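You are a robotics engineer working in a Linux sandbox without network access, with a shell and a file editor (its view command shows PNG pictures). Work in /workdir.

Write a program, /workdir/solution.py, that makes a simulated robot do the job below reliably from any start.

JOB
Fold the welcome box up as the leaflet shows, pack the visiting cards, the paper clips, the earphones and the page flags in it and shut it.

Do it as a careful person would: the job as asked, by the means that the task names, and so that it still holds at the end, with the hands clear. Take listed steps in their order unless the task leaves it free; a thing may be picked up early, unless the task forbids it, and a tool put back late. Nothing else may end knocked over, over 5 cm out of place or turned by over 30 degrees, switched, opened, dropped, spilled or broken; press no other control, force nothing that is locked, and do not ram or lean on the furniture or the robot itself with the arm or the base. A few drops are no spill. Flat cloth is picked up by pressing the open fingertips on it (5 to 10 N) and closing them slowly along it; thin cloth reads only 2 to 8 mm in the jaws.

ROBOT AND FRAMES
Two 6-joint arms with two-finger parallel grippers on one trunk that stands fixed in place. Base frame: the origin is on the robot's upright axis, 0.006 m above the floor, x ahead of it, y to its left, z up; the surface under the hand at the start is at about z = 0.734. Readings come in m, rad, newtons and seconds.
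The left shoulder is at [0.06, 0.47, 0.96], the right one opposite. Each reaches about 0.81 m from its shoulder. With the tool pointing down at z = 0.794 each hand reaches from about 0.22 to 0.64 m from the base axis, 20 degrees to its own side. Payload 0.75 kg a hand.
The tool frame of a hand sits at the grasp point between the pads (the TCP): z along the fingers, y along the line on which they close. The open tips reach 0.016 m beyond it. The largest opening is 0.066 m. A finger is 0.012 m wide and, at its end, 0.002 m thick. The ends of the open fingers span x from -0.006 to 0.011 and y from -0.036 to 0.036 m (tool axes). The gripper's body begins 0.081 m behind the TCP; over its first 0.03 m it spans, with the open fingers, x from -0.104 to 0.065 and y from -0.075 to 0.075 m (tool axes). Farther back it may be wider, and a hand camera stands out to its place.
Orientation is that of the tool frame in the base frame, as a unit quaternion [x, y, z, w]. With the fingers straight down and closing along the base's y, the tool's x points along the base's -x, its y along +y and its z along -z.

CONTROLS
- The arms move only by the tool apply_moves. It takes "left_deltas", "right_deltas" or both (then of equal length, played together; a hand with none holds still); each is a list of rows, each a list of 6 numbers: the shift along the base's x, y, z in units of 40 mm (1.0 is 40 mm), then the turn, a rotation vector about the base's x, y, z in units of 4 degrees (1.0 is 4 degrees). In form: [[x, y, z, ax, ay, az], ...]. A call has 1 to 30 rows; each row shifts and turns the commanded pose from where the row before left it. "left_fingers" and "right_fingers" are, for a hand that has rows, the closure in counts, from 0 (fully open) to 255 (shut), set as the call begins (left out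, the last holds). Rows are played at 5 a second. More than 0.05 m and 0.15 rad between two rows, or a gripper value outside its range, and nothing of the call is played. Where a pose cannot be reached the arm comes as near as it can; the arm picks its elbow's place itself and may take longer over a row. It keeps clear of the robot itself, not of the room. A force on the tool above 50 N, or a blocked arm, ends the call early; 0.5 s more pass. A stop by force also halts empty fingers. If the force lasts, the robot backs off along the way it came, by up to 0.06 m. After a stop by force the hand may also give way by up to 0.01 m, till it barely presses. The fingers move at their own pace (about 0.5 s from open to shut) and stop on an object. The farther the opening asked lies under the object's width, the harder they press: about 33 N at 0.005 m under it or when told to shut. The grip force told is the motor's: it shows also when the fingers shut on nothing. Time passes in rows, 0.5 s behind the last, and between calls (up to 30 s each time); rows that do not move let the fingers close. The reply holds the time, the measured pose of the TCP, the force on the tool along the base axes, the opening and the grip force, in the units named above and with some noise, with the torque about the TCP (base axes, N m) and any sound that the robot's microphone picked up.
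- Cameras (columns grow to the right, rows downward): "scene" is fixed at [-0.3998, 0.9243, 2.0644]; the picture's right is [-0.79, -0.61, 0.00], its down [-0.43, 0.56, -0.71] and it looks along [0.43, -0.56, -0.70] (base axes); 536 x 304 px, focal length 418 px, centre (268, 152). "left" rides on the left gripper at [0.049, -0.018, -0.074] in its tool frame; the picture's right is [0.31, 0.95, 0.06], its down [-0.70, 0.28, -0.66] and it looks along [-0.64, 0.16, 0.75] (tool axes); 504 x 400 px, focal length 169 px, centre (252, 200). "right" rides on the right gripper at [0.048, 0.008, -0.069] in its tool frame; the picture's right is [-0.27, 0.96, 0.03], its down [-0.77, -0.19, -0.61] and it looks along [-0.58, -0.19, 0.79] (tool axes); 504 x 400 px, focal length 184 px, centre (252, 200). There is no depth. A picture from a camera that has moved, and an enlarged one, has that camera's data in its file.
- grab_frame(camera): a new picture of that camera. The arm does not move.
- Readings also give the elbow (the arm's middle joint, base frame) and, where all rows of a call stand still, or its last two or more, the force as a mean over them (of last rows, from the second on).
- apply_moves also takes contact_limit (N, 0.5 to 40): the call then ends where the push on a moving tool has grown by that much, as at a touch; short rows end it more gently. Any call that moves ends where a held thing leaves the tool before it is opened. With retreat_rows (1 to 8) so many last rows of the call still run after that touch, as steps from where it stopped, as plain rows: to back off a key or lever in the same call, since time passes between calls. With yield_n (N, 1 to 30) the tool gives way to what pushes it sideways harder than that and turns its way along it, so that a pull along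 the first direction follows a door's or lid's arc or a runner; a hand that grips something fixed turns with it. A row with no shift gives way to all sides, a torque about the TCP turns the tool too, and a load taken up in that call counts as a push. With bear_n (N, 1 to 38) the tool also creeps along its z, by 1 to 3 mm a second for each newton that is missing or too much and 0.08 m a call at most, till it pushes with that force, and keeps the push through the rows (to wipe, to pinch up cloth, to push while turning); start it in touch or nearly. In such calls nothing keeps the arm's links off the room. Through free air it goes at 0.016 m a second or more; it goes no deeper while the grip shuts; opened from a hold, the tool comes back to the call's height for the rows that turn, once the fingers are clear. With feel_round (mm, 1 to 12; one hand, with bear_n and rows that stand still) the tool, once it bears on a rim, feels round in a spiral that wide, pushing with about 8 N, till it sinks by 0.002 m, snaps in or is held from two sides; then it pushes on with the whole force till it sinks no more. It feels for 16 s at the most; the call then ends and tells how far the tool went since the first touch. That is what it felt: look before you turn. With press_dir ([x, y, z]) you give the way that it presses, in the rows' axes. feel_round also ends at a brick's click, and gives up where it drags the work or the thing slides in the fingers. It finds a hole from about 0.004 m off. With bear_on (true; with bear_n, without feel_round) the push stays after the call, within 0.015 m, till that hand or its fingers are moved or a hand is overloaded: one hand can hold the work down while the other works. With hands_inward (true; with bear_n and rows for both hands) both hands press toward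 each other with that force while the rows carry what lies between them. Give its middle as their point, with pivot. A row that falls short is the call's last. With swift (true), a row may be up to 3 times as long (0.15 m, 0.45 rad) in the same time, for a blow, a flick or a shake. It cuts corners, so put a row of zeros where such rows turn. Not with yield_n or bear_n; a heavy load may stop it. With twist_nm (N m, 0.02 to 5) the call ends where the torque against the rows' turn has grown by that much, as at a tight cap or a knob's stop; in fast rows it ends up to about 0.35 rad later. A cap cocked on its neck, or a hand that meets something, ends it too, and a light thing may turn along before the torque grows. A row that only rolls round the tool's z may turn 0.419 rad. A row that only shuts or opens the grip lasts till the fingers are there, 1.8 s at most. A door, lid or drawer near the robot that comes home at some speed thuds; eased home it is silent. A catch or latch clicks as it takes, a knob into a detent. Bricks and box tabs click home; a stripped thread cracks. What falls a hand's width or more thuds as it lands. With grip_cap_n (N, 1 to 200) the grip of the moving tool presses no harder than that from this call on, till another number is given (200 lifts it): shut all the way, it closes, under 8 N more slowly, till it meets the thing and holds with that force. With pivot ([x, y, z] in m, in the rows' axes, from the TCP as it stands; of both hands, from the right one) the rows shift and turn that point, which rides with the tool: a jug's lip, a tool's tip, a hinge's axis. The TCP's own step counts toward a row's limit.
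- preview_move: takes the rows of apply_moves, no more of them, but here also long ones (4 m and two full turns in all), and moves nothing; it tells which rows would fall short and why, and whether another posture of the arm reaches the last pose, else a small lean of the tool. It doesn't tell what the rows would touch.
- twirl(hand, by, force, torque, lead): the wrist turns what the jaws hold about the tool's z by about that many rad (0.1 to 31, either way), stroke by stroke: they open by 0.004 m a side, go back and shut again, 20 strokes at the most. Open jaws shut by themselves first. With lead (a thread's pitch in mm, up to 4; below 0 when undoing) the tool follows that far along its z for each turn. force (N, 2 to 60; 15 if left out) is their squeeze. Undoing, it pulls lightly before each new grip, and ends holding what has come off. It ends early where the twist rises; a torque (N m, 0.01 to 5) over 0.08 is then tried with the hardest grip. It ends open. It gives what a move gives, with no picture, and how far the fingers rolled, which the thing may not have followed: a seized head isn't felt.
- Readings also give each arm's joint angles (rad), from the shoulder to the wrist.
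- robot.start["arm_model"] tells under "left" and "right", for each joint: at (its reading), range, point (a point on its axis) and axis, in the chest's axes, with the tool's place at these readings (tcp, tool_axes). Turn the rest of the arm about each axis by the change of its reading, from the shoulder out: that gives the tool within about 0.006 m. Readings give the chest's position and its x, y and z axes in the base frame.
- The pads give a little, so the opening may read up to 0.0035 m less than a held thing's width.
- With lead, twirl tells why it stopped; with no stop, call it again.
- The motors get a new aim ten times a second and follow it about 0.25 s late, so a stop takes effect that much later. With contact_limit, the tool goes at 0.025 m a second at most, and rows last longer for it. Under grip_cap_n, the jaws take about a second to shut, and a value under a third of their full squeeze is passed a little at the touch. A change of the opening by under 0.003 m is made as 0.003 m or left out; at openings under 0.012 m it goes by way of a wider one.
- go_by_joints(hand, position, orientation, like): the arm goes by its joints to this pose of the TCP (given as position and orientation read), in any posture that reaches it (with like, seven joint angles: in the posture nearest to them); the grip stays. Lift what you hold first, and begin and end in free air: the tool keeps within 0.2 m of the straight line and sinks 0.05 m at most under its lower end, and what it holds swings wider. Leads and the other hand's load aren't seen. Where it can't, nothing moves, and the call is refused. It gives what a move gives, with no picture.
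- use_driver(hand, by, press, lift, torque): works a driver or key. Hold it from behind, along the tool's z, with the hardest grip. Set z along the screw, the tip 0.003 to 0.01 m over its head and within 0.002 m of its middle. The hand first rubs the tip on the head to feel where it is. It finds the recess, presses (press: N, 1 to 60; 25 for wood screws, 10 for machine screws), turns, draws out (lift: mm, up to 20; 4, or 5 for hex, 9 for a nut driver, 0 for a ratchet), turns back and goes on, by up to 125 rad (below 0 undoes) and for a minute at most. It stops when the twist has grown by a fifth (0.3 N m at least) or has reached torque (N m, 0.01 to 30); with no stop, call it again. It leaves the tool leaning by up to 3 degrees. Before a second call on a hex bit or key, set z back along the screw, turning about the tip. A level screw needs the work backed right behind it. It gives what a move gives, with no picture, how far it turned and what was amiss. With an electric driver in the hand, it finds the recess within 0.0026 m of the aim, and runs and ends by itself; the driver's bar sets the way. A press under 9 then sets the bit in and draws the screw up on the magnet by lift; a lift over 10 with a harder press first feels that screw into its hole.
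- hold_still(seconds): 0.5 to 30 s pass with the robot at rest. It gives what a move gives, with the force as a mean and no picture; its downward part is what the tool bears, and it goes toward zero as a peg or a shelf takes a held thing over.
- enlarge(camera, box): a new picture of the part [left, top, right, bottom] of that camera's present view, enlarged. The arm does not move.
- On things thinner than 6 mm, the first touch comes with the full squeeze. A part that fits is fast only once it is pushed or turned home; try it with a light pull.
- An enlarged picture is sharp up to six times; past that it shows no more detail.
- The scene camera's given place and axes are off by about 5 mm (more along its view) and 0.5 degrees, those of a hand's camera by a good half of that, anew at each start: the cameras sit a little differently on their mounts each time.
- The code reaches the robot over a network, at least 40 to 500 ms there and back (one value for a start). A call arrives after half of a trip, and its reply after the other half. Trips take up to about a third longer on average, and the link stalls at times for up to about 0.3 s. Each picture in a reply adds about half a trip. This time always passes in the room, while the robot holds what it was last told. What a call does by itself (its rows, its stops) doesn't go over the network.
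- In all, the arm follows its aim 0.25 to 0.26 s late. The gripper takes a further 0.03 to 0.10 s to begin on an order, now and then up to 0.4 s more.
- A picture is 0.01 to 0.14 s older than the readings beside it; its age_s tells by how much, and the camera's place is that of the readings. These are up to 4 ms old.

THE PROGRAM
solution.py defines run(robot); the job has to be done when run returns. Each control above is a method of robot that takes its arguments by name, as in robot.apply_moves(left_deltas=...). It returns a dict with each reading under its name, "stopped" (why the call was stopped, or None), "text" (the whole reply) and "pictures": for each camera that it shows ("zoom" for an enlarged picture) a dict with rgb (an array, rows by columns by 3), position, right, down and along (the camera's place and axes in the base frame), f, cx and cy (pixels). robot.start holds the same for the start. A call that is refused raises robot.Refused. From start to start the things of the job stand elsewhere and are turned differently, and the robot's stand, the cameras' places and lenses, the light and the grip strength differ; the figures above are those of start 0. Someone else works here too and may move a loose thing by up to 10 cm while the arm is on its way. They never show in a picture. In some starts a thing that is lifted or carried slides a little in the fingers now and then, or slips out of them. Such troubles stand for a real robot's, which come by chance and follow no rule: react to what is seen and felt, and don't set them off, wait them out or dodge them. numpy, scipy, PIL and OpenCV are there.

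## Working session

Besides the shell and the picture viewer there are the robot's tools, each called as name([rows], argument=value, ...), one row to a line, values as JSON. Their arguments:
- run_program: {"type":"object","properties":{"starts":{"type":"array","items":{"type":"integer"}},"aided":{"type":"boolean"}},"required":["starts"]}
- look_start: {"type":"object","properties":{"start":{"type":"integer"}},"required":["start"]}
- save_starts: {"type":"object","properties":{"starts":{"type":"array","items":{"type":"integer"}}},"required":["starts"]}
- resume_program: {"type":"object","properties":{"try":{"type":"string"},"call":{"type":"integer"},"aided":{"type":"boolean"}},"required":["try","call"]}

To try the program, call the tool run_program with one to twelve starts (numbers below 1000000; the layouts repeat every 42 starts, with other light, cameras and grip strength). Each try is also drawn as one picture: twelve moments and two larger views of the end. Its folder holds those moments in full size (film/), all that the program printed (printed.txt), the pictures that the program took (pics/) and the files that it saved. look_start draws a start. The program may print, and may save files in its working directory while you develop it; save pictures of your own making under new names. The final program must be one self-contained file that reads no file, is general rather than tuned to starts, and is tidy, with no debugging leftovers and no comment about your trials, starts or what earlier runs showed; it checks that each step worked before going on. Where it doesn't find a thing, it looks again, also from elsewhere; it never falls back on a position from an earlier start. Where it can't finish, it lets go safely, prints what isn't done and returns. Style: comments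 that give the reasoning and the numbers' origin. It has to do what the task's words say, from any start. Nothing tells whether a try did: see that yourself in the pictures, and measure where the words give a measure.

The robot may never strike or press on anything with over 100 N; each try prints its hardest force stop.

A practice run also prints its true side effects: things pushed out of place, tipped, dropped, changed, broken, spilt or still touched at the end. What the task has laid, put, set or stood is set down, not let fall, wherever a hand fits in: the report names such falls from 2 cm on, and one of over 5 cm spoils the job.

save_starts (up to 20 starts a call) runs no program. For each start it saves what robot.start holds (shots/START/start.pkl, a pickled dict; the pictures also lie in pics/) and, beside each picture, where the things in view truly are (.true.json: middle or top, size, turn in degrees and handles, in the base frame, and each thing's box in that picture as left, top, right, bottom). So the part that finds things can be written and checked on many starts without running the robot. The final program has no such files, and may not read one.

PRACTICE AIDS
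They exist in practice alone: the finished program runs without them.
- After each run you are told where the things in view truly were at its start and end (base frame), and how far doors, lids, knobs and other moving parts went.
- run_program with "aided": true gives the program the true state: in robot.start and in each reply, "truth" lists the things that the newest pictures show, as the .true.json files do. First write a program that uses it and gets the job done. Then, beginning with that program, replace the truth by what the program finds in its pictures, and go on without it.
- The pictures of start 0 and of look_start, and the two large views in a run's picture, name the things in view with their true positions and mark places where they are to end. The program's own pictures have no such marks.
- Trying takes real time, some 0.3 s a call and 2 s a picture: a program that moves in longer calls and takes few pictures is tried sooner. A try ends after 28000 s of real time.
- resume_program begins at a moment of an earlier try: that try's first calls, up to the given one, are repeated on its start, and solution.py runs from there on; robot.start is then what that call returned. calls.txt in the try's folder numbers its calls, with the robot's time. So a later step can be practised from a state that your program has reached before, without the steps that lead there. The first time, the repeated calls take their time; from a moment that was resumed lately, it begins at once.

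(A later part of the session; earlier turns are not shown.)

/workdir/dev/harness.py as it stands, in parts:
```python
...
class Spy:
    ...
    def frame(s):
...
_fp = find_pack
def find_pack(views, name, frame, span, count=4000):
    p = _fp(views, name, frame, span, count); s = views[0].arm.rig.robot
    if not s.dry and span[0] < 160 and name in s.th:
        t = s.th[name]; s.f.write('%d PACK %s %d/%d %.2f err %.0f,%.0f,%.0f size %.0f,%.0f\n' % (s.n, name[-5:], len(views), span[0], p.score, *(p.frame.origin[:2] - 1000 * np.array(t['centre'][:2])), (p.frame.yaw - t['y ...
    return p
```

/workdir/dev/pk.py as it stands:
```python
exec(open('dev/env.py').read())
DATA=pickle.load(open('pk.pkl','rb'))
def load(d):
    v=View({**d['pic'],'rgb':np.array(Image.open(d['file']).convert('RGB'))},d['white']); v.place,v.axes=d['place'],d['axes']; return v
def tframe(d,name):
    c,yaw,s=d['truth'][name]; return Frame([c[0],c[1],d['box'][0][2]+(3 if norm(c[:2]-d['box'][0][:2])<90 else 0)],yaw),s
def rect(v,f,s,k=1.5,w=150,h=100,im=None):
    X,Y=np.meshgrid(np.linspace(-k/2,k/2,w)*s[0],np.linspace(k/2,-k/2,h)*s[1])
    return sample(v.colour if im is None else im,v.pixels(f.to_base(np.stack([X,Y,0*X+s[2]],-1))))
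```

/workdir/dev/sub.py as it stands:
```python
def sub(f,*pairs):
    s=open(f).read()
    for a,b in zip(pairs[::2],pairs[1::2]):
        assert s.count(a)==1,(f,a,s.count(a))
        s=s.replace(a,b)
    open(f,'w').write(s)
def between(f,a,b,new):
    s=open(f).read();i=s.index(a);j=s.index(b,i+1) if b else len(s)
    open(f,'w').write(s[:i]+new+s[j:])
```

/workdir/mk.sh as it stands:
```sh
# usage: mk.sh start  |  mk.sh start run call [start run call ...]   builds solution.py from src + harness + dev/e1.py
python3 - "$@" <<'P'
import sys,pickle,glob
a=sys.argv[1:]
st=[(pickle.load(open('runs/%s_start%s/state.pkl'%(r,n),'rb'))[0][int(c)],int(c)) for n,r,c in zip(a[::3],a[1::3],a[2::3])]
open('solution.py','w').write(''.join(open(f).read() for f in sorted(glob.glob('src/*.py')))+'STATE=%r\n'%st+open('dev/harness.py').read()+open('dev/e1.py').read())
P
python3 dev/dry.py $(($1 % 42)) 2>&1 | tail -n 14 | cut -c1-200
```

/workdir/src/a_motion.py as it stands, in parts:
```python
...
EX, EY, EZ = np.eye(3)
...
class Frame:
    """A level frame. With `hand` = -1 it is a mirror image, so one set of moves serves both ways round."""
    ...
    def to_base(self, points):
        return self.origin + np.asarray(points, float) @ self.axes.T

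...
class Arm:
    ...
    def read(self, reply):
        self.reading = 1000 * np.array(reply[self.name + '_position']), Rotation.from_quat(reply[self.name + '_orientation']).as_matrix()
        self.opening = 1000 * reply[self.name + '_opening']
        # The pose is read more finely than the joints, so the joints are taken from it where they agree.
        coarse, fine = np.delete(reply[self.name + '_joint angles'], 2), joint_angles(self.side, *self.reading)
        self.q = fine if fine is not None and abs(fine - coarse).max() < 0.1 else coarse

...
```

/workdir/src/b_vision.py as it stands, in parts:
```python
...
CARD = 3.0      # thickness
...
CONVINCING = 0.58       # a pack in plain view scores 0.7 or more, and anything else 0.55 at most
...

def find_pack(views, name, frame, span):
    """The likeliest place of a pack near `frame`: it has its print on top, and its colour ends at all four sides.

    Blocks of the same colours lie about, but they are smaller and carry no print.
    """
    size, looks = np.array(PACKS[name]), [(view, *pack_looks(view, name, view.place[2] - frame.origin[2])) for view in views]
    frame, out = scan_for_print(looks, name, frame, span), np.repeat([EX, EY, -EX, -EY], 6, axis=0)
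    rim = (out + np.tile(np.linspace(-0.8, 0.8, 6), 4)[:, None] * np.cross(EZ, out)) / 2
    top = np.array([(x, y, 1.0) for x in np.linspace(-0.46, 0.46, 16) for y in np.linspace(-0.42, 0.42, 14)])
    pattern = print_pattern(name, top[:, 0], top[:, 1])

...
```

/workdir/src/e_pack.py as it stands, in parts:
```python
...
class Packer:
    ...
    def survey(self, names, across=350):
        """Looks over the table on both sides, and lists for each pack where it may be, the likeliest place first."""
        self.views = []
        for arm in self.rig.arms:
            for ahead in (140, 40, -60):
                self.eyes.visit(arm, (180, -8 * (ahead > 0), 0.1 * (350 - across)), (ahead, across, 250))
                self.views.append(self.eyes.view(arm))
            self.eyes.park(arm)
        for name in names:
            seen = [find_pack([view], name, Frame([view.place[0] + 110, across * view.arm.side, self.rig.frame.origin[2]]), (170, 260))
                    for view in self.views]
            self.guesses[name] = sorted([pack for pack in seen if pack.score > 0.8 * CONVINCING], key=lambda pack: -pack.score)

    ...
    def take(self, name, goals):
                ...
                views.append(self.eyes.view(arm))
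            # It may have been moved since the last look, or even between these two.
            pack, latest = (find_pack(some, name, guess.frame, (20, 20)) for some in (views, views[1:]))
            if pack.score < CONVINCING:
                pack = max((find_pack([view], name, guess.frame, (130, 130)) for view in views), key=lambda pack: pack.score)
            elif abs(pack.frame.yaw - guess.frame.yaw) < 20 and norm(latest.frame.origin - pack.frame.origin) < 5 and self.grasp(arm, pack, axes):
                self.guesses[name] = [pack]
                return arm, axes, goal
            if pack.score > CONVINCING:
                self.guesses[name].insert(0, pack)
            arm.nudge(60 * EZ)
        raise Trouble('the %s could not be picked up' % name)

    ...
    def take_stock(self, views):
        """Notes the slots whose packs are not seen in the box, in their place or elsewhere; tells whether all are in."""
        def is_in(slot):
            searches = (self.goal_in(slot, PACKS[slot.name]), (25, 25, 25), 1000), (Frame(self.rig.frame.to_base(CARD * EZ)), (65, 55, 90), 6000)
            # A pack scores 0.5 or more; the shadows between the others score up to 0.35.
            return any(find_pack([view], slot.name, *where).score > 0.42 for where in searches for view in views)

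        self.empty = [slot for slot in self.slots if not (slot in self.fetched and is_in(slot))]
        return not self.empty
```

```bash
cd /workdir && python3 - <<'EOF'
import pickle,numpy as np,collections
R=pickle.load(open('/tmp/r_survey.pkl','rb'))
D={(d['run'],d['n']):d for d in pickle.load(open('pk.pkl','rb'))}
g=collections.defaultdict(list)
for r in R: g[r['run'],r['name']].append(r)
B=[]
for k,v in g.items():
    cl=[[v[0]]]
    for r in v[1:]:
        if r['n']-cl[-1][-1]['n']<=4 and len(cl[-1])<6: cl[-1].append(r)
        else: cl.append([r])
    for w in cl:
        c=D[k[0],w[-1]['n']]['truth'][k[1]][0]
        B.append((round(float(max([r['score'] for r in w if r['hit']],default=0)),2),round(float(max([r['score'] for r in w if not r['hit']],default=0)),2),k,w[0]['n'],len(w),c[:2].round().tolist()))
B.sort(); print(len(B))
for b in B[:34]: print(*b)
EOF
```

```text
164
0.0 0.0 ('068_start0', 'paper clips') 146 3 [379.0, 316.0]
0.0 0.0 ('068_start5', 'paper clips') 130 3 [385.0, 443.0]
0.0 0.0 ('072_start7', 'paper clips') 106 3 [568.0, 302.0]
0.0 0.01 ('073_start8', 'page flags') 176 3 [462.0, 431.0]
0.0 0.03 ('068_start0', 'page flags') 103 3 [365.0, -359.0]
0.0 0.03 ('068_start0', 'page flags') 178 3 [443.0, -366.0]
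0.0 0.06 ('072_start6', 'paper clips') 84 3 [669.0, -398.0]
0.0 0.08 ('068_start2', 'page flags') 93 3 [601.0, 379.0]
0.0 0.08 ('072_start10', 'page flags') 88 3 [602.0, -258.0]
0.0 0.08 ('072_start10', 'paper clips') 88 3 [653.0, -375.0]
0.0 0.09 ('072_start7', 'page flags') 137 3 [478.0, -402.0]
0.0 0.1 ('068_start3', 'paper clips') 88 3 [472.0, -326.0]
0.0 0.1 ('068_start3', 'paper clips') 126 3 [472.0, -326.0]
0.0 0.1 ('072_start4', 'paper clips') 87 3 [368.0, -390.0]
0.0 0.11 ('073_start8', 'paper clips') 88 3 [377.0, -318.0]
0.0 0.13 ('072_start8', 'paper clips') 113 3 [377.0, -318.0]
0.0 0.14 ('073_start8', 'paper clips') 129 3 [377.0, -318.0]
0.0 0.25 ('068_start5', 'page flags') 87 3 [495.0, -264.0]
0.0 0.26 ('072_start4', 'page flags') 87 3 [619.0, -403.0]
0.0 0.27 ('073_start8', 'earphones') 176 3 [359.0, 390.0]
0.0 0.28 ('068_start3', 'page flags') 88 3 [531.0, -269.0]
0.0 0.29 ('068_start3', 'page flags') 126 3 [531.0, -269.0]
0.0 0.31 ('072_start1', 'page flags') 119 3 [612.0, -426.0]
0.0 0.32 ('072_start1', 'page flags') 82 3 [612.0, -426.0]
0.0 0.35 ('072_start7', 'earphones') 106 3 [388.0, 358.0]
0.0 0.36 ('072_start1', 'earphones') 82 3 [325.0, -422.0]
0.0 0.36 ('072_start6', 'earphones') 84 3 [429.0, -395.0]
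0.0 0.37 ('068_start2', 'earphones') 93 3 [575.0, 241.0]
0.0 0.37 ('072_start10', 'earphones') 130 3 [607.0, 329.0]
0.0 0.37 ('072_start10', 'visiting cards') 130 3 [349.0, 427.0]
0.0 0.39 ('068_start5', 'earphones') 87 3 [391.0, -354.0]
0.0 0.4 ('068_start0', 'earphones') 103 3 [540.0, -362.0]
0.0 0.4 ('068_start0', 'earphones') 178 3 [540.0, -362.0]
0.0 0.4 ('072_start8', 'visiting cards') 113 3 [416.0, -452.0]
```

```bash
cd /workdir && python3 - <<'EOF'
import pickle,numpy as np,collections
R=pickle.load(open('/tmp/r_survey.pkl','rb'))
D={(d['run'],d['n']):d for d in pickle.load(open('pk.pkl','rb'))}
g=collections.defaultdict(list)
for r in R: g[r['run'],r['name']].append(r)
B=[]
for k,v in g.items():
    cl=[[v[0]]]
    for r in v[1:]:
        if r['n']-cl[-1][-1]['n']<=9 and len(cl[-1])<6: cl[-1].append(r)
        else: cl.append([r])
    for w in cl:
        c=D[k[0],w[-1]['n']]['truth'][k[1]][0]
        B.append((round(float(max([r['score'] for r in w if r['hit']],default=0)),2),round(float(max([r['score'] for r in w if not r['hit']],default=0)),2),k,w[0]['n'],len(w),c[:2].round().tolist()))
B.sort(); print(len(B))
for b in B[:10]: print(*b)
EOF
```

```text
164
0.0 0.0 ('068_start0', 'paper clips') 146 3 [379.0, 316.0]
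0.0 0.0 ('068_start5', 'paper clips') 130 3 [385.0, 443.0]
0.0 0.0 ('072_start7', 'paper clips') 106 3 [568.0, 302.0]
0.0 0.01 ('073_start8', 'page flags') 176 3 [462.0, 431.0]
0.0 0.03 ('068_start0', 'page flags') 103 3 [365.0, -359.0]
0.0 0.03 ('068_start0', 'page flags') 178 3 [443.0, -366.0]
0.0 0.06 ('072_start6', 'paper clips') 84 3 [669.0, -398.0]
0.0 0.08 ('068_start2', 'page flags') 93 3 [601.0, 379.0]
0.0 0.08 ('072_start10', 'page flags') 88 3 [602.0, -258.0]
0.0 0.08 ('072_start10', 'paper clips') 88 3 [653.0, -375.0]
```

```bash
cd /workdir && python3 - <<'EOF'
import pickle,numpy as np,collections
R=pickle.load(open('/tmp/r_survey.pkl','rb'))
D={(d['run'],d['n']):d for d in pickle.load(open('pk.pkl','rb'))}
print([(r['n']) for r in R if r['run']=='068_start0' and r['name']=='paper clips'],[d['n'] for d in D.values() if d['run']=='068_start0' and d['kind']=='survey'])
EOF
time python3 dev/t17.py survey 1 && python3 - <<'EOF'
import pickle,numpy as np,collections
R=pickle.load(open('/tmp/r_survey.pkl','rb'))
D={(d['run'],d['n']):d for d in pickle.load(open('pk.pkl','rb'))}
g=collections.defaultdict(list)
for r in R: g[r['run'],r['name']].append(r)
B=[]
for k,v in g.items():
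    for i in range(0,len(v),6):
        w=v[i:i+6]
        c=D[k[0],w[-1]['n']]['truth'][k[1]][0]
        B.append((round(float(max([r['score'] for r in w if r['hit']],default=0)),2),round(float(max([r['score'] for r in w if not r['hit']],default=0)),2),k,w[0]['n'],w[-1]['n'],c[:2].round().tolist()))
B.sort(); print(len(B))
for b in B[:10]: print(*b)
EOF
```

```text
[49, 51, 53, 56, 58, 60, 103, 105, 107, 146, 148, 150, 178, 180, 182, 755, 757, 759, 762, 764, 766] [49, 51, 53, 56, 58, 60, 103, 105, 107, 146, 148, 150, 178, 180, 182, 755, 757, 759, 762, 764, 766]
s/call 0.52
cards 77 hits [51. 77. 86. 91.] yaw sd 0.4 size [ 0.8 -0.9] [1.8 2.7] false ['0.55 068/0:764', '0.55 068/0:58', '0.54 068/2:53', '0.54 068/0:766']
flags 74 hits [18. 35. 68. 78.] yaw sd 5.5 size [-0.6 -2.4] [1.1 3.1] false ['0.33 074/1:700', '0.32 072/6:584', '0.31 072/6:53', '0.31 072/1:86']
hones 69 hits [45. 73. 82. 87.] yaw sd 0.5 size [-1.3 -1.7] [1.  1.5] false ['0.41 072/1:123', '0.41 068/3:49', '0.40 068/5:737', '0.40 068/3:126']
clips 75 hits [ 4. 47. 68. 82.] yaw sd 1.4 size [-1.3 -2.8] [1.  1.9] false ['0.44 068/0:103', '0.43 068/0:49', '0.34 068/2:49', '0.34 068/16:49']
136
0.0 0.01 ('073_start8', 'page flags') 176 180 [462.0, 431.0]
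0.0 0.02 ('068_start0', 'paper clips') 762 766 [602.0, 294.0]
0.0 0.03 ('068_start0', 'page flags') 178 759 [443.0, -366.0]
0.0 0.05 ('072_start6', 'page flags') 587 591 [604.0, 328.0]
0.0 0.06 ('072_start6', 'paper clips') 84 584 [669.0, -398.0]
0.0 0.1 ('068_start2', 'page flags') 630 634 [601.0, 379.0]
0.0 0.1 ('068_start3', 'paper clips') 88 130 [472.0, -326.0]
0.0 0.1 ('072_start4', 'paper clips') 87 91 [368.0, -390.0]
0.0 0.13 ('072_start8', 'paper clips') 113 117 [377.0, -318.0]
0.0 0.14 ('073_start8', 'paper clips') 88 133 [377.0, -318.0]
real	6m28.762s
user	5m56.942s
sys	0m27.892s
```

```bash
cd /workdir && python3 - <<'EOF'
exec(open('dev/sub.py').read())
sub('src/e_pack.py',"pack.score > 0.8 * CONVINCING","pack.score > CONVINCING")
between('src/e_pack.py',"        def is_in(slot):","        return not self.empty",
"""        floor = Frame(self.rig.frame.to_base(CARD * EZ), self.rig.frame.yaw)
        # In the box's shadow the print shows less well, but there is also less to mistake for it.
        self.empty = [slot for slot in self.slots if slot not in self.fetched
                      or all(find_pack([view], slot.name, floor, (65, 60)).score < 0.85 * CONVINCING for view in views)]
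""")
between('dev/harness.py',"def find_pack(views, name, frame, span, count=4000):","    if not s.dry and span[0]","""def find_pack(views, name, frame, span):
    p = _fp(views, name, frame, span); s = views[0].arm.rig.robot
""")
EOF
tail -n 12 src/e_pack.py; sh mk.sh 4
```

```text
        arm.settle()
        arm.go(axes, (x, face + 13, 12), tip=FOREMOST, step=3)
        arm.go(axes, (x, face - 5, 15), (x, face - 15, 100), tip=FOREMOST, step=15)
        self.pushed.add(slot)

    def take_stock(self, views):
        """Notes the slots whose packs are not seen in the box, in their place or elsewhere; tells whether all are in."""
        floor = Frame(self.rig.frame.to_base(CARD * EZ), self.rig.frame.yaw)
        # In the box's shadow the print shows less well, but there is also less to mistake for it.
        self.empty = [slot for slot in self.slots if slot not in self.fetched
                      or all(find_pack([view], slot.name, floor, (65, 60)).score < 0.85 * CONVINCING for view in views)]
        return not self.empty
WARN 106 fold_sides.fold hands 8 table 15 platform 95 [-64, 55, 32] [0, -52, 3]
```

run_program(starts=[4,6,8,10,9,11,12,13], aided=true)

```text
start 4: the program ran to its end; ended at 2159 s after 992 calls; force stops 0; side effects: none; picture: runs/075_start4/film.png
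truly, at the start (base frame, m): welcome box middle [0.453, -0.041, 0.744], turned 26.0 degrees; visiting cards middle [0.399, 0.454, 0.753], turned -116.0 degrees; welcome box inside top [0.452, -0.039, 0.746], turned 26.0 degrees; paper clips middle [0.368, -0.39, 0.753], turned 179.0 degrees; earphones middle [0.419, 0.292, 0.754], turned 122.0 degrees; page flags middle [0.619, -0.403, 0.752], turned 95.0 degrees; welcome box left front ear middle [0.399, -0.186, 0.744], turned to -0.0 degrees (shut 90.0, open 0.0); welcome box wall top middle [0.511, -0.162, 0.744], turned to -0.0 degrees (shut 90.0, open 0.0); welcome box inner wall middle [0.523, -0.187, 0.744], turned to 0.0 degrees (shut 90.0, open 0.0); welcome box front wall middle [0.499, -0.137, 0.744], turned to -0.0 degrees (shut 90.0, open 0.0); welcome box left side middle [0.353, -0.089, 0.744], turned to 0.0 degrees (shut 90.0, open 0.0); welcome box lid middle [0.363, 0.146, 0.744], turned to 0.0 degrees (shut 90.0, open 0.0); welcome box left lid wing middle [0.271, 0.105, 0.744], turned to 0.0 degrees (shut 90.0, open 0.0); welcome box lid flap middle [0.321, 0.233, 0.744], turned to 0.0 degrees (shut 90.0, open 0.0); welcome box back wall middle [0.407, 0.055, 0.744], turned to -0.0 degrees (shut 90.0, open 0.0); welcome box left back ear middle [0.307, 0.006, 0.744], turned to 0.0 degrees (shut 90.0, open 0.0)
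truly, at the end (base frame, m): welcome box middle [0.402, 0.002, 0.744], turned 1.0 degrees; visiting cards middle [0.384, -0.022, 0.756], turned -179.0 degrees; welcome box inside top [0.402, 0.004, 0.746], turned 1.0 degrees; paper clips middle [0.369, 0.048, 0.756], turned 1.0 degrees; earphones middle [0.436, 0.046, 0.757], turned -180.0 degrees; fuse carrier middle [0.315, 0.573, 0.764], turned -89.0 degrees; fuse module middle [0.44, 0.586, 0.761], turned -120.0 degrees; fuse block middle [0.315, 0.573, 0.753], turned -89.0 degrees; mains module middle [0.525, 0.551, 0.761], turned -60.0 degrees; end block middle [0.323, 0.65, 0.758], turned -100.0 degrees; welcome box wall top middle [0.403, -0.076, 0.793], turned to 90.5 degrees (shut 90.0, open 0.0); welcome box front wall middle [0.403, -0.08, 0.769], turned to 89.4 degrees (shut 90.0, open 0.0); welcome box inner wall middle [0.403, -0.072, 0.769], turned to 88.6 degrees (shut 90.0, open 0.0); welcome box back wall middle [0.401, 0.084, 0.769], turned to 90.0 degrees (shut 90.0, open 0.0); welcome box left back ear middle [0.342, 0.08, 0.769], turned to 90.1 degrees (shut 90.0, open 0.0); mains module middle [0.554, 0.682, 0.761], turned -93.0 degrees
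truly, parts that move: welcome box left front ear turns from 90 (shut) to 0 (open) degrees: -0 at the start, -8.7 to 130.7 on the way, 89.6 at the end; welcome box wall top turns from 90 (shut) to 0 (open) degrees: -0 at the start, -0.6 to 97.5 on the way, 90.5 at the end; welcome box inner wall turns from 90 (shut) to 0 (open) degrees: 0 at the start, -0.5 to 110.3 on the way, 88.6 at the end; welcome box front wall turns from 90 (shut) to 0 (open) degrees: -0 at the start, -0 to 95 on the way, 89.4 at the end; welcome box left side turns from 90 (shut) to 0 (open) degrees: 0 at the start, 0 to 132.1 on the way, 90.6 at the end; welcome box lid turns from 90 (shut) to 0 (open) degrees: 0 at the start, -1.1 to 92.3 on the way, 92.3 at the end; welcome box left lid wing turns from 90 (shut) to 0 (open) degrees: 0 at the start, 0 to 151.3 on the way, 90.4 at the end; welcome box lid flap turns from 90 (shut) to 0 (open) degrees: 0 at the start, 0 to 120.3 on the way, 87.9 at the end
Trouble: the looks at the blank do not agree
The box is folded, packed and shut.

start 6: the program ran to its end; ended at 1986 s after 887 calls; force stops 0; side effects: none; picture: runs/075_start6/film.png
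truly, at the start (base frame, m): welcome box middle [0.393, -0.099, 0.743], turned -5.0 degrees; visiting cards middle [0.325, 0.301, 0.752], turned -170.0 degrees; welcome box inside top [0.393, -0.098, 0.745], turned -5.0 degrees; paper clips middle [0.669, -0.398, 0.752], turned -170.0 degrees; earphones middle [0.429, -0.395, 0.752], turned 99.0 degrees; page flags middle [0.604, 0.328, 0.751], turned 63.0 degrees; welcome box left lid wing middle [0.312, 0.119, 0.743], turned to 0.0 degrees (shut 90.0, open 0.0); welcome box lid middle [0.412, 0.107, 0.743], turned to 0.0 degrees (shut 90.0, open 0.0); welcome box left back ear middle [0.292, 0.016, 0.743], turned to 0.0 degrees (shut 90.0, open 0.0); welcome box lid flap middle [0.421, 0.203, 0.743], turned to 0.0 degrees (shut 90.0, open 0.0); welcome box wall top middle [0.381, -0.233, 0.743], turned to -0.0 degrees (shut 90.0, open 0.0); welcome box inner wall middle [0.378, -0.26, 0.743], turned to 0.0 degrees (shut 90.0, open 0.0); welcome box back wall middle [0.403, 0.006, 0.743], turned to -0.0 degrees (shut 90.0, open 0.0); welcome box front wall middle [0.384, -0.205, 0.743], turned to -0.0 degrees (shut 90.0, open 0.0); welcome box left front ear middle [0.273, -0.196, 0.743], turned to -0.0 degrees (shut 90.0, open 0.0); welcome box right front ear middle [0.494, -0.216, 0.743], turned to -0.0 degrees (shut 90.0, open 0.0)
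truly, at the end (base frame, m): welcome box middle [0.403, -0.012, 0.743], turned 0.0 degrees; visiting cards middle [0.381, 0.026, 0.755], turned 180.0 degrees; paper clips middle [0.435, -0.038, 0.755], turned 180.0 degrees; page flags middle [0.452, 0.029, 0.754], turned 90.0 degrees; fuse module middle [0.414, 0.488, 0.76], turned -106.0 degrees; fuse block middle [0.331, 0.468, 0.752], turned -57.0 degrees; end block middle [0.304, 0.564, 0.757], turned -124.0 degrees; mains module middle [0.602, 0.557, 0.76], turned -118.0 degrees; welcome box wall top middle [0.403, -0.091, 0.793], turned to 87.9 degrees (shut 90.0, open 0.0); welcome box front wall middle [0.403, -0.094, 0.768], turned to 89.4 degrees (shut 90.0, open 0.0); welcome box inner wall middle [0.403, -0.087, 0.769], turned to 91.3 degrees (shut 90.0, open 0.0); mains module middle [0.537, 0.672, 0.76], turned -54.0 degrees; welcome box back wall middle [0.403, 0.07, 0.768], turned to 88.9 degrees (shut 90.0, open 0.0); welcome box right back ear middle [0.463, 0.066, 0.768], turned to 90.7 degrees (shut 90.0, open 0.0); welcome box lid middle [0.403, -0.006, 0.79], turned to 93.1 degrees (shut 90.0, open 0.0); welcome box left side middle [0.316, -0.012, 0.768], turned to 89.4 degrees (shut 90.0, open 0.0)
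truly, parts that move: welcome box left lid wing turns from 90 (shut) to 0 (open) degrees: 0 at the start, 0 to 148.7 on the way, 88.8 at the end; welcome box lid turns from 90 (shut) to 0 (open) degrees: 0 at the start, -1.1 to 93.1 on the way, 93.1 at the end; welcome box left back ear turns from 90 (shut) to 0 (open) degrees: 0 at the start, 0 to 147.5 on the way, 89.5 at the end; welcome box lid flap turns from 90 (shut) to 0 (open) degrees: 0 at the start, 0 to 122.4 on the way, 86.9 at the end; welcome box wall top turns from 90 (shut) to 0 (open) degrees: -0 at the start, -0 to 95 on the way, 87.9 at the end; welcome box inner wall turns from 90 (shut) to 0 (open) degrees: 0 at the start, 0 to 117.1 on the way, 91.3 at the end; welcome box back wall turns from 90 (shut) to 0 (open) degrees: -0 at the start, -1.2 to 90.6 on the way, 88.9 at the end; welcome box front wall turns from 90 (shut) to 0 (open) degrees: -0 at the start, -0 to 93.8 on the way, 89.4 at the end
Trouble: the hand missed the front wall
While standing clear: stopped in row 5 (right hand): the arm was blocked (hand on the other arm); the commanded pose is now the measured one
Trouble: the hand missed the front wall
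The box is folded, packed and shut.

start 8: the program ran to its end; ended at 2485 s after 972 calls; force stops 0; side effects: none; picture: runs/075_start8/film.png
truly, at the start (base frame, m): welcome box middle [0.403, -0.08, 0.749], turned 18.0 degrees; visiting cards middle [0.416, -0.452, 0.757], turned -62.0 degrees; welcome box inside top [0.402, -0.079, 0.75], turned 18.0 degrees; paper clips middle [0.377, -0.318, 0.757], turned -153.0 degrees; earphones middle [0.458, 0.332, 0.758], turned 159.0 degrees; page flags middle [0.348, 0.329, 0.756], turned -108.0 degrees; welcome box lid middle [0.338, 0.117, 0.749], turned to 0.0 degrees (shut 90.0, open 0.0); welcome box back wall middle [0.37, 0.021, 0.749], turned to -0.0 degrees (shut 90.0, open 0.0); welcome box left lid wing middle [0.241, 0.088, 0.749], turned to 0.0 degrees (shut 90.0, open 0.0); welcome box right lid wing middle [0.433, 0.151, 0.749], turned to 0.0 degrees (shut 90.0, open 0.0); welcome box lid flap middle [0.308, 0.208, 0.749], turned to 0.0 degrees (shut 90.0, open 0.0); welcome box left back ear middle [0.264, -0.014, 0.749], turned to 0.0 degrees (shut 90.0, open 0.0); welcome box right back ear middle [0.475, 0.055, 0.749], turned to 0.0 degrees (shut 90.0, open 0.0); welcome box left front ear middle [0.331, -0.217, 0.749], turned to -0.0 degrees (shut 90.0, open 0.0); welcome box left side middle [0.297, -0.115, 0.749], turned to 0.0 degrees (shut 90.0, open 0.0); welcome box right side middle [0.508, -0.046, 0.749], turned to 0.0 degrees (shut 90.0, open 0.0)
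truly, at the end (base frame, m): welcome box middle [0.408, -0.012, 0.749], turned -1.0 degrees; visiting cards middle [0.433, -0.039, 0.76], turned 0.0 degrees; welcome box inside top [0.408, -0.01, 0.75], turned -1.0 degrees; paper clips middle [0.375, 0.035, 0.76], turned -1.0 degrees; earphones middle [0.44, 0.03, 0.761], turned -1.0 degrees; page flags middle [0.366, -0.033, 0.759], turned 89.0 degrees; fuse block middle [0.378, 0.492, 0.757], turned -38.0 degrees; fuse module middle [0.47, 0.566, 0.765], turned -116.0 degrees; end block middle [0.368, 0.621, 0.762], turned -116.0 degrees; mains module middle [0.582, 0.568, 0.765], turned -89.0 degrees; welcome box wall top middle [0.407, -0.09, 0.798], turned to 90.6 degrees (shut 90.0, open 0.0); welcome box front wall middle [0.407, -0.093, 0.773], turned to 89.4 degrees (shut 90.0, open 0.0); mains module middle [0.555, 0.652, 0.765], turned -43.0 degrees; welcome box inner wall middle [0.407, -0.086, 0.773], turned to 88.6 degrees (shut 90.0, open 0.0); welcome box back wall middle [0.409, 0.07, 0.773], turned to 89.4 degrees (shut 90.0, open 0.0); welcome box left back ear middle [0.35, 0.068, 0.773], turned to 89.6 degrees (shut 90.0, open 0.0)
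truly, parts that move: welcome box lid turns from 90 (shut) to 0 (open) degrees: 0 at the start, -1.1 to 92.9 on the way, 92.9 at the end; welcome box back wall turns from 90 (shut) to 0 (open) degrees: -0 at the start, -0.7 to 90.8 on the way, 89.4 at the end; welcome box left lid wing turns from 90 (shut) to 0 (open) degrees: 0 at the start, 0 to 143.8 on the way, 87.9 at the end; welcome box right lid wing turns from 90 (shut) to 0 (open) degrees: 0 at the start, 0 to 150.1 on the way, 89.7 at the end; welcome box lid flap turns from 90 (shut) to 0 (open) degrees: 0 at the start, 0 to 119.5 on the way, 87.2 at the end; welcome box left back ear turns from 90 (shut) to 0 (open) degrees: 0 at the start, 0 to 149 on the way, 89.6 at the end; welcome box right back ear turns from 90 (shut) to 0 (open) degrees: 0 at the start, 0 to 149.5 on the way, 89.6 at the end; welcome box left front ear turns from 90 (shut) to 0 (open) degrees: -0 at the start, -14.9 to 131.8 on the way, 89.6 at the end
The box is folded, packed and shut.

start 10: the program ran to its end; ended at 2397 s after 913 calls; force stops 0; side effects: none; picture: runs/075_start10/film.png
truly, at the start (base frame, m): welcome box middle [0.447, -0.081, 0.745], turned 37.0 degrees; visiting cards middle [0.458, 0.356, 0.753], turned 111.0 degrees; welcome box inside top [0.446, -0.079, 0.746], turned 37.0 degrees; paper clips middle [0.653, -0.375, 0.753], turned -37.0 degrees; earphones middle [0.607, 0.329, 0.754], turned 79.0 degrees; page flags middle [0.602, -0.258, 0.752], turned -120.0 degrees; welcome box left front ear middle [0.423, -0.233, 0.745], turned to -0.0 degrees (shut 90.0, open 0.0); welcome box left side middle [0.358, -0.148, 0.745], turned to 0.0 degrees (shut 90.0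, open 0.0); welcome box lid flap middle [0.265, 0.162, 0.745], turned to 0.0 degrees (shut 90.0, open 0.0); welcome box lid middle [0.323, 0.085, 0.745], turned to -0.0 degrees (shut 90.0, open 0.0); welcome box right lid wing middle [0.401, 0.148, 0.745], turned to 0.0 degrees (shut 90.0, open 0.0); welcome box front wall middle [0.511, -0.166, 0.745], turned to -0.0 degrees (shut 90.0, open 0.0); welcome box left back ear middle [0.295, -0.063, 0.745], turned to 0.0 degrees (shut 90.0, open 0.0); welcome box wall top middle [0.528, -0.188, 0.745], turned to -0.0 degrees (shut 90.0, open 0.0); welcome box inner wall middle [0.544, -0.21, 0.745], turned to -0.0 degrees (shut 90.0, open 0.0); welcome box left lid wing middle [0.24, 0.027, 0.745], turned to 0.0 degrees (shut 90.0, open 0.0)
truly, at the end (base frame, m): welcome box middle [0.411, -0.006, 0.745], turned -2.0 degrees; visiting cards middle [0.386, -0.027, 0.756], turned 179.0 degrees; paper clips middle [0.377, 0.04, 0.756], turned -2.0 degrees; earphones middle [0.444, 0.036, 0.757], turned 178.0 degrees; page flags middle [0.46, -0.031, 0.755], turned 89.0 degrees; mains module middle [0.626, 0.581, 0.761], turned -144.0 degrees; welcome box wall top middle [0.409, -0.084, 0.794], turned to 88.6 degrees (shut 90.0, open 0.0); welcome box front wall middle [0.409, -0.088, 0.77], turned to 89.4 degrees (shut 90.0, open 0.0); welcome box back wall middle [0.414, 0.077, 0.77], turned to 87.3 degrees (shut 90.0, open 0.0); welcome box inner wall middle [0.409, -0.081, 0.77], turned to 90.6 degrees (shut 90.0, open 0.0); welcome box left back ear middle [0.355, 0.074, 0.769], turned to 89.4 degrees (shut 90.0, open 0.0); welcome box lid flap middle [0.409, -0.076, 0.777], turned to 87.8 degrees (shut 90.0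, open 0.0); welcome box right back ear middle [0.473, 0.071, 0.77], turned to 89.4 degrees (shut 90.0, open 0.0); welcome box lid middle [0.412, 0.001, 0.795], turned to 91.7 degrees (shut 90.0, open 0.0)
truly, parts that move: welcome box left front ear turns from 90 (shut) to 0 (open) degrees: -0 at the start, -8.6 to 130.6 on the way, 89.6 at the end; welcome box left side turns from 90 (shut) to 0 (open) degrees: 0 at the start, 0 to 132.2 on the way, 90.2 at the end; welcome box lid flap turns from 90 (shut) to 0 (open) degrees: 0 at the start, 0 to 120.3 on the way, 87.8 at the end; welcome box lid turns from 90 (shut) to 0 (open) degrees: -0 at the start, -0.8 to 91.7 on the way, 91.7 at the end; welcome box right lid wing turns from 90 (shut) to 0 (open) degrees: 0 at the start, 0 to 149.8 on the way, 89.5 at the end; welcome box front wall turns from 90 (shut) to 0 (open) degrees: -0 at the start, -0 to 94.1 on the way, 89.4 at the end; welcome box left back ear turns from 90 (shut) to 0 (open) degrees: 0 at the start, 0 to 147 on the way, 89.4 at the end; welcome box wall top turns from 90 (shut) to 0 (open) degrees: -0 at the start, -0 to 94 on the way, 88.6 at the end
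The box is folded, packed and shut.

start 9: the program ran to its end; ended at 1761 s after 816 calls; force stops 0; side effects: gift buds was dropped, not set down; earphones was let fall 9 cm into its place; picture: runs/075_start9/film.png
truly, at the start (base frame, m): welcome box middle [0.395, -0.166, 0.749], turned 6.0 degrees; visiting cards middle [0.421, -0.461, 0.758], turned -68.0 degrees; welcome box inside top [0.394, -0.164, 0.751], turned 6.0 degrees; paper clips middle [0.576, 0.308, 0.758], turned -98.0 degrees; earphones middle [0.499, -0.384, 0.759], turned -160.0 degrees; page flags middle [0.289, 0.272, 0.757], turned 147.0 degrees; welcome box inner wall middle [0.411, -0.326, 0.749], turned to 0.0 degrees (shut 90.0, open 0.0); welcome box wall top middle [0.408, -0.299, 0.749], turned to -0.0 degrees (shut 90.0, open 0.0); welcome box right front ear middle [0.516, -0.261, 0.749], turned to -0.0 degrees (shut 90.0, open 0.0); welcome box front wall middle [0.405, -0.271, 0.749], turned to -0.0 degrees (shut 90.0, open 0.0); welcome box lid middle [0.374, 0.041, 0.749], turned to 0.0 degrees (shut 90.0, open 0.0); welcome box lid flap middle [0.364, 0.136, 0.749], turned to 0.0 degrees (shut 90.0, open 0.0); welcome box left lid wing middle [0.273, 0.033, 0.749], turned to 0.0 degrees (shut 90.0, open 0.0); welcome box right side middle [0.505, -0.154, 0.749], turned to 0.0 degrees (shut 90.0, open 0.0); welcome box left front ear middle [0.295, -0.284, 0.749], turned to -0.0 degrees (shut 90.0, open 0.0); welcome box right lid wing middle [0.474, 0.054, 0.749], turned to 0.0 degrees (shut 90.0, open 0.0)
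truly, at the end (base frame, m): welcome box middle [0.41, 0.0, 0.749], turned -1.0 degrees; visiting cards middle [0.421, -0.461, 0.758], turned -68.0 degrees; welcome box inside top [0.41, 0.002, 0.751], turned -1.0 degrees; paper clips middle [0.576, 0.308, 0.758], turned -98.0 degrees; page flags middle [0.383, 0.388, 0.757], turned -180.0 degrees; welcome box lid flap middle [0.414, 0.224, 0.903], turned to 70.3 degrees (shut 90.0, open 0.0); fuse module middle [0.424, 0.485, 0.766], turned -109.0 degrees; fuse carrier middle [0.279, 0.469, 0.769], turned -69.0 degrees; fuse block middle [0.279, 0.469, 0.758], turned -69.0 degrees; welcome box lid middle [0.413, 0.175, 0.833], turned to -0.1 degrees (shut 90.0, open 0.0); welcome box left lid wing middle [0.331, 0.166, 0.849], turned to 90.1 degrees (shut 90.0, open 0.0); mains module middle [0.556, 0.482, 0.766], turned -125.0 degrees; welcome box right lid wing middle [0.494, 0.163, 0.849], turned to 94.4 degrees (shut 90.0, open 0.0); end block middle [0.361, 0.625, 0.762], turned -41.0 degrees; welcome box back wall middle [0.412, 0.1, 0.766], turned to 42.0 degrees (shut 90.0, open 0.0); mains module middle [0.529, 0.663, 0.766], turned -105.0 degrees
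truly, parts that move: welcome box inner wall turns from 90 (shut) to 0 (open) degrees: 0 at the start, -0.8 to 110.8 on the way, 89 at the end; welcome box wall top turns from 90 (shut) to 0 (open) degrees: -0 at the start, -0 to 98.7 on the way, 90.2 at the end; welcome box right front ear turns from 90 (shut) to 0 (open) degrees: -0 at the start, -17.8 to 129.1 on the way, 89.6 at the end; welcome box front wall turns from 90 (shut) to 0 (open) degrees: -0 at the start, -0 to 93.4 on the way, 89.4 at the end; welcome box lid turns from 90 (shut) to 0 (open) degrees: 0 at the start, -1.3 to 13.5 on the way, -0.1 at the end; welcome box lid flap turns from 90 (shut) to 0 (open) degrees: 0 at the start, 0 to 119.3 on the way, 70.3 at the end; welcome box left lid wing turns from 90 (shut) to 0 (open) degrees: 0 at the start, 0 to 150.8 on the way, 90.1 at the end; welcome box right side turns from 90 (shut) to 0 (open) degrees: 0 at the start, 0 to 132.5 on the way, 90.9 at the end
Trouble: the right arm cannot reach that far
Trouble: the right arm cannot reach that far
Trouble: the right arm cannot reach that far
Not done: pack the four things; shut the lid

start 11: the program ran to its end; ended at 827 s after 400 calls; force stops 0; side effects: none; picture: runs/075_start11/film.png
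truly, at the start (base frame, m): welcome box middle [0.458, -0.044, 0.746], turned 17.0 degrees; visiting cards middle [0.626, -0.353, 0.755], turned -135.0 degrees; welcome box inside top [0.457, -0.043, 0.748], turned 17.0 degrees; paper clips middle [0.492, -0.399, 0.755], turned -81.0 degrees; earphones middle [0.604, 0.266, 0.756], turned -107.0 degrees; page flags middle [0.545, 0.406, 0.754], turned 123.0 degrees; welcome box left lid wing middle [0.299, 0.127, 0.746], turned to 0.0 degrees (shut 90.0, open 0.0); welcome box lid middle [0.396, 0.154, 0.746], turned to -0.0 degrees (shut 90.0, open 0.0); welcome box left back ear middle [0.321, 0.024, 0.746], turned to 0.0 degrees (shut 90.0, open 0.0); welcome box back wall middle [0.426, 0.057, 0.746], turned to -0.0 degrees (shut 90.0, open 0.0); welcome box lid flap middle [0.368, 0.246, 0.746], turned to 0.0 degrees (shut 90.0, open 0.0); welcome box left front ear middle [0.384, -0.18, 0.746], turned to -0.0 degrees (shut 90.0, open 0.0); welcome box right lid wing middle [0.492, 0.187, 0.746], turned to 0.0 degrees (shut 90.0, open 0.0); welcome box left side middle [0.352, -0.077, 0.746], turned to -0.0 degrees (shut 90.0, open 0.0); welcome box wall top middle [0.498, -0.172, 0.746], turned to -0.0 degrees (shut 90.0, open 0.0); welcome box front wall middle [0.489, -0.146, 0.746], turned to -0.0 degrees (shut 90.0, open 0.0)
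truly, at the end (base frame, m): welcome box middle [0.408, -0.009, 0.746], turned 2.0 degrees; visiting cards middle [0.626, -0.353, 0.755], turned -135.0 degrees; welcome box inside top [0.408, -0.007, 0.748], turned 2.0 degrees; paper clips middle [0.492, -0.399, 0.755], turned -81.0 degrees; earphones middle [0.604, 0.266, 0.756], turned -107.0 degrees; page flags middle [0.545, 0.406, 0.754], turned 123.0 degrees; welcome box lid flap middle [0.398, 0.295, 0.746], turned to 0.0 degrees (shut 90.0, open 0.0); fuse block middle [0.327, 0.538, 0.755], turned -127.0 degrees; fuse module middle [0.486, 0.537, 0.763], turned -82.0 degrees; welcome box lid middle [0.401, 0.198, 0.746], turned to -0.0 degrees (shut 90.0, open 0.0); welcome box left lid wing middle [0.3, 0.198, 0.746], turned to -0.0 degrees (shut 90.0, open 0.0); welcome box right lid wing middle [0.502, 0.205, 0.746], turned to 0.0 degrees (shut 90.0, open 0.0); welcome box inner wall middle [0.413, -0.148, 0.786], turned to 2.8 degrees (shut 90.0, open 0.0); end block middle [0.417, 0.632, 0.761], turned -65.0 degrees; welcome box wall top middle [0.412, -0.139, 0.76], turned to 55.8 degrees (shut 90.0, open 0.0); mains module middle [0.548, 0.615, 0.763], turned -99.0 degrees
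truly, parts that move: welcome box left lid wing turns from 90 (shut) to 0 (open) degrees: 0 at the start, 0 to 0 on the way, -0 at the end; welcome box lid turns from 90 (shut) to 0 (open) degrees: -0 at the start, -0 to -0 on the way, -0 at the end; welcome box left back ear turns from 90 (shut) to 0 (open) degrees: 0 at the start, -2 to 143.7 on the way, 85.8 at the end; welcome box back wall turns from 90 (shut) to 0 (open) degrees: -0 at the start, -0 to 1 on the way, 0 at the end; welcome box lid flap turns from 90 (shut) to 0 (open) degrees: 0 at the start, 0 to 0 on the way, 0 at the end; welcome box left front ear turns from 90 (shut) to 0 (open) degrees: -0 at the start, -32.8 to 130.6 on the way, 75.9 at the end; welcome box right lid wing turns from 90 (shut) to 0 (open) degrees: 0 at the start, 0 to 0 on the way, 0 at the end; welcome box left side turns from 90 (shut) to 0 (open) degrees: -0 at the start, -1.1 to 135.3 on the way, 80.9 at the end
Trouble: the inner wall has jammed
Trouble: the box has slid from under the holding hand
Trouble: the box has slid from under the holding hand
Not done: lock its tabs; fold the back wall up; fold the lid's wings and flap; stand the lid up; pack the four things; shut the lid

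start 12: the program ran to its end; ended at 2225 s after 970 calls; force stops 0; side effects: none; picture: runs/075_start12/film.png
truly, at the start (base frame, m): welcome box middle [0.403, -0.011, 0.743], turned -13.0 degrees; visiting cards middle [0.352, 0.337, 0.752], turned -179.0 degrees; welcome box inside top [0.404, -0.01, 0.745], turned -13.0 degrees; paper clips middle [0.49, -0.396, 0.751], turned -78.0 degrees; earphones middle [0.589, 0.261, 0.753], turned -56.0 degrees; page flags middle [0.369, -0.316, 0.751], turned -76.0 degrees; welcome box left lid wing middle [0.353, 0.216, 0.743], turned to 0.0 degrees (shut 90.0, open 0.0); welcome box lid middle [0.451, 0.19, 0.743], turned to 0.0 degrees (shut 90.0, open 0.0); welcome box left back ear middle [0.319, 0.117, 0.743], turned to 0.0 degrees (shut 90.0, open 0.0); welcome box back wall middle [0.428, 0.092, 0.743], turned to -0.0 degrees (shut 90.0, open 0.0); welcome box lid flap middle [0.473, 0.284, 0.743], turned to 0.0 degrees (shut 90.0, open 0.0); welcome box wall top middle [0.373, -0.142, 0.743], turned to -0.0 degrees (shut 90.0, open 0.0); welcome box inner wall middle [0.366, -0.169, 0.743], turned to 0.0 degrees (shut 90.0, open 0.0); welcome box front wall middle [0.379, -0.115, 0.743], turned to -0.0 degrees (shut 90.0, open 0.0); welcome box left front ear middle [0.271, -0.091, 0.743], turned to -0.0 degrees (shut 90.0, open 0.0); welcome box right lid wing middle [0.55, 0.17, 0.743], turned to 0.0 degrees (shut 90.0, open 0.0)
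truly, at the end (base frame, m): welcome box middle [0.412, -0.009, 0.743], turned 3.0 degrees; visiting cards middle [0.433, 0.029, 0.755], turned -3.0 degrees; welcome box inside top [0.412, -0.007, 0.745], turned 3.0 degrees; earphones middle [0.383, -0.033, 0.756], turned 1.0 degrees; page flags middle [0.358, 0.028, 0.754], turned 95.0 degrees; fuse carrier middle [0.309, 0.498, 0.763], turned -38.0 degrees; fuse block middle [0.309, 0.498, 0.752], turned -38.0 degrees; mains module middle [0.466, 0.527, 0.76], turned -109.0 degrees; end block middle [0.284, 0.608, 0.758], turned -107.0 degrees; fuse module middle [0.39, 0.649, 0.76], turned -54.0 degrees; welcome box wall top middle [0.416, -0.087, 0.792], turned to 89.1 degrees (shut 90.0, open 0.0); welcome box front wall middle [0.416, -0.091, 0.768], turned to 89.4 degrees (shut 90.0, open 0.0); welcome box inner wall middle [0.416, -0.083, 0.768], turned to 90.1 degrees (shut 90.0, open 0.0); welcome box lid flap middle [0.416, -0.079, 0.771], turned to 86.8 degrees (shut 90.0, open 0.0); welcome box back wall middle [0.408, 0.074, 0.768], turned to 87.5 degrees (shut 90.0, open 0.0); welcome box left back ear middle [0.349, 0.066, 0.767], turned to 89.5 degrees (shut 90.0, open 0.0)
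truly, parts that move: welcome box left lid wing turns from 90 (shut) to 0 (open) degrees: 0 at the start, 0 to 149.6 on the way, 89.4 at the end; welcome box lid turns from 90 (shut) to 0 (open) degrees: 0 at the start, -1.2 to 92.9 on the way, 92.9 at the end; welcome box left back ear turns from 90 (shut) to 0 (open) degrees: 0 at the start, 0 to 148.2 on the way, 89.5 at the end; welcome box back wall turns from 90 (shut) to 0 (open) degrees: -0 at the start, -0.3 to 90.6 on the way, 87.5 at the end; welcome box lid flap turns from 90 (shut) to 0 (open) degrees: 0 at the start, 0 to 120 on the way, 86.8 at the end; welcome box wall top turns from 90 (shut) to 0 (open) degrees: -0 at the start, -0 to 94 on the way, 89.1 at the end; welcome box inner wall turns from 90 (shut) to 0 (open) degrees: 0 at the start, -1.1 to 112.1 on the way, 90.1 at the end; welcome box front wall turns from 90 (shut) to 0 (open) degrees: -0 at the start, -0 to 93.9 on the way, 89.4 at the end
Trouble: the visiting cards could not be picked up
The box is folded, packed and shut.

start 13: the program ran to its end; ended at 2133 s after 875 calls; force stops 0; side effects: none; picture: runs/075_start13/film.png
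truly, at the start (base frame, m): welcome box middle [0.464, -0.021, 0.738], turned -1.0 degrees; visiting cards middle [0.431, -0.408, 0.746], turned -162.0 degrees; welcome box inside top [0.464, -0.019, 0.739], turned -1.0 degrees; paper clips middle [0.444, -0.29, 0.746], turned -134.0 degrees; earphones middle [0.39, 0.41, 0.747], turned -17.0 degrees; page flags middle [0.681, 0.374, 0.746], turned 103.0 degrees; welcome box left front ear middle [0.351, -0.126, 0.738], turned to -0.0 degrees (shut 90.0, open 0.0); welcome box left lid wing middle [0.368, 0.192, 0.738], turned to 0.0 degrees (shut 90.0, open 0.0); welcome box lid middle [0.468, 0.186, 0.738], turned to 0.0 degrees (shut 90.0, open 0.0); welcome box left back ear middle [0.355, 0.087, 0.738], turned to 0.0 degrees (shut 90.0, open 0.0); welcome box left side middle [0.353, -0.019, 0.738], turned to 0.0 degrees (shut 90.0, open 0.0); welcome box lid flap middle [0.47, 0.283, 0.738], turned to 0.0 degrees (shut 90.0, open 0.0); welcome box wall top middle [0.461, -0.155, 0.738], turned to -0.0 degrees (shut 90.0, open 0.0); welcome box front wall middle [0.462, -0.127, 0.738], turned to -0.0 degrees (shut 90.0, open 0.0); welcome box inner wall middle [0.461, -0.183, 0.738], turned to 0.0 degrees (shut 90.0, open 0.0); welcome box back wall middle [0.466, 0.085, 0.738], turned to -0.0 degrees (shut 90.0, open 0.0)
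truly, at the end (base frame, m): welcome box middle [0.405, -0.007, 0.738], turned 0.0 degrees; visiting cards middle [0.383, 0.032, 0.749], turned -1.0 degrees; welcome box inside top [0.405, -0.006, 0.739], turned 0.0 degrees; paper clips middle [0.442, -0.038, 0.749], turned 1.0 degrees; earphones middle [0.377, -0.033, 0.75], turned 180.0 degrees; page flags middle [0.455, 0.035, 0.749], turned 90.0 degrees; mains module middle [0.561, 0.546, 0.754], turned -120.0 degrees; mains module middle [0.473, 0.637, 0.754], turned -128.0 degrees; welcome box wall top middle [0.405, -0.086, 0.787], turned to 89.8 degrees (shut 90.0, open 0.0); welcome box front wall middle [0.405, -0.089, 0.762], turned to 89.4 degrees (shut 90.0, open 0.0); welcome box back wall middle [0.405, 0.075, 0.762], turned to 87.5 degrees (shut 90.0, open 0.0); welcome box inner wall middle [0.405, -0.082, 0.763], turned to 89.4 degrees (shut 90.0, open 0.0); welcome box left back ear middle [0.346, 0.071, 0.762], turned to 89.5 degrees (shut 90.0, open 0.0); welcome box lid flap middle [0.405, -0.078, 0.765], turned to 86.5 degrees (shut 90.0, open 0.0); welcome box right back ear middle [0.464, 0.071, 0.762], turned to 89.4 degrees (shut 90.0, open 0.0); welcome box lid middle [0.405, 0.0, 0.786], turned to 93.2 degrees (shut 90.0, open 0.0)
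truly, parts that move: welcome box left front ear turns from 90 (shut) to 0 (open) degrees: -0 at the start, -10.4 to 129.5 on the way, 89.6 at the end; welcome box left lid wing turns from 90 (shut) to 0 (open) degrees: 0 at the start, 0 to 151.9 on the way, 90.8 at the end; welcome box lid turns from 90 (shut) to 0 (open) degrees: 0 at the start, -1.1 to 93.2 on the way, 93.2 at the end; welcome box left back ear turns from 90 (shut) to 0 (open) degrees: 0 at the start, 0 to 147.7 on the way, 89.5 at the end; welcome box left side turns from 90 (shut) to 0 (open) degrees: 0 at the start, 0 to 132.3 on the way, 90.3 at the end; welcome box lid flap turns from 90 (shut) to 0 (open) degrees: 0 at the start, 0 to 119.8 on the way, 86.5 at the end; welcome box wall top turns from 90 (shut) to 0 (open) degrees: -0 at the start, -0.7 to 95.1 on the way, 89.8 at the end; welcome box front wall turns from 90 (shut) to 0 (open) degrees: -0 at the start, -0 to 94.3 on the way, 89.4 at the end
The box is folded, packed and shut.
```

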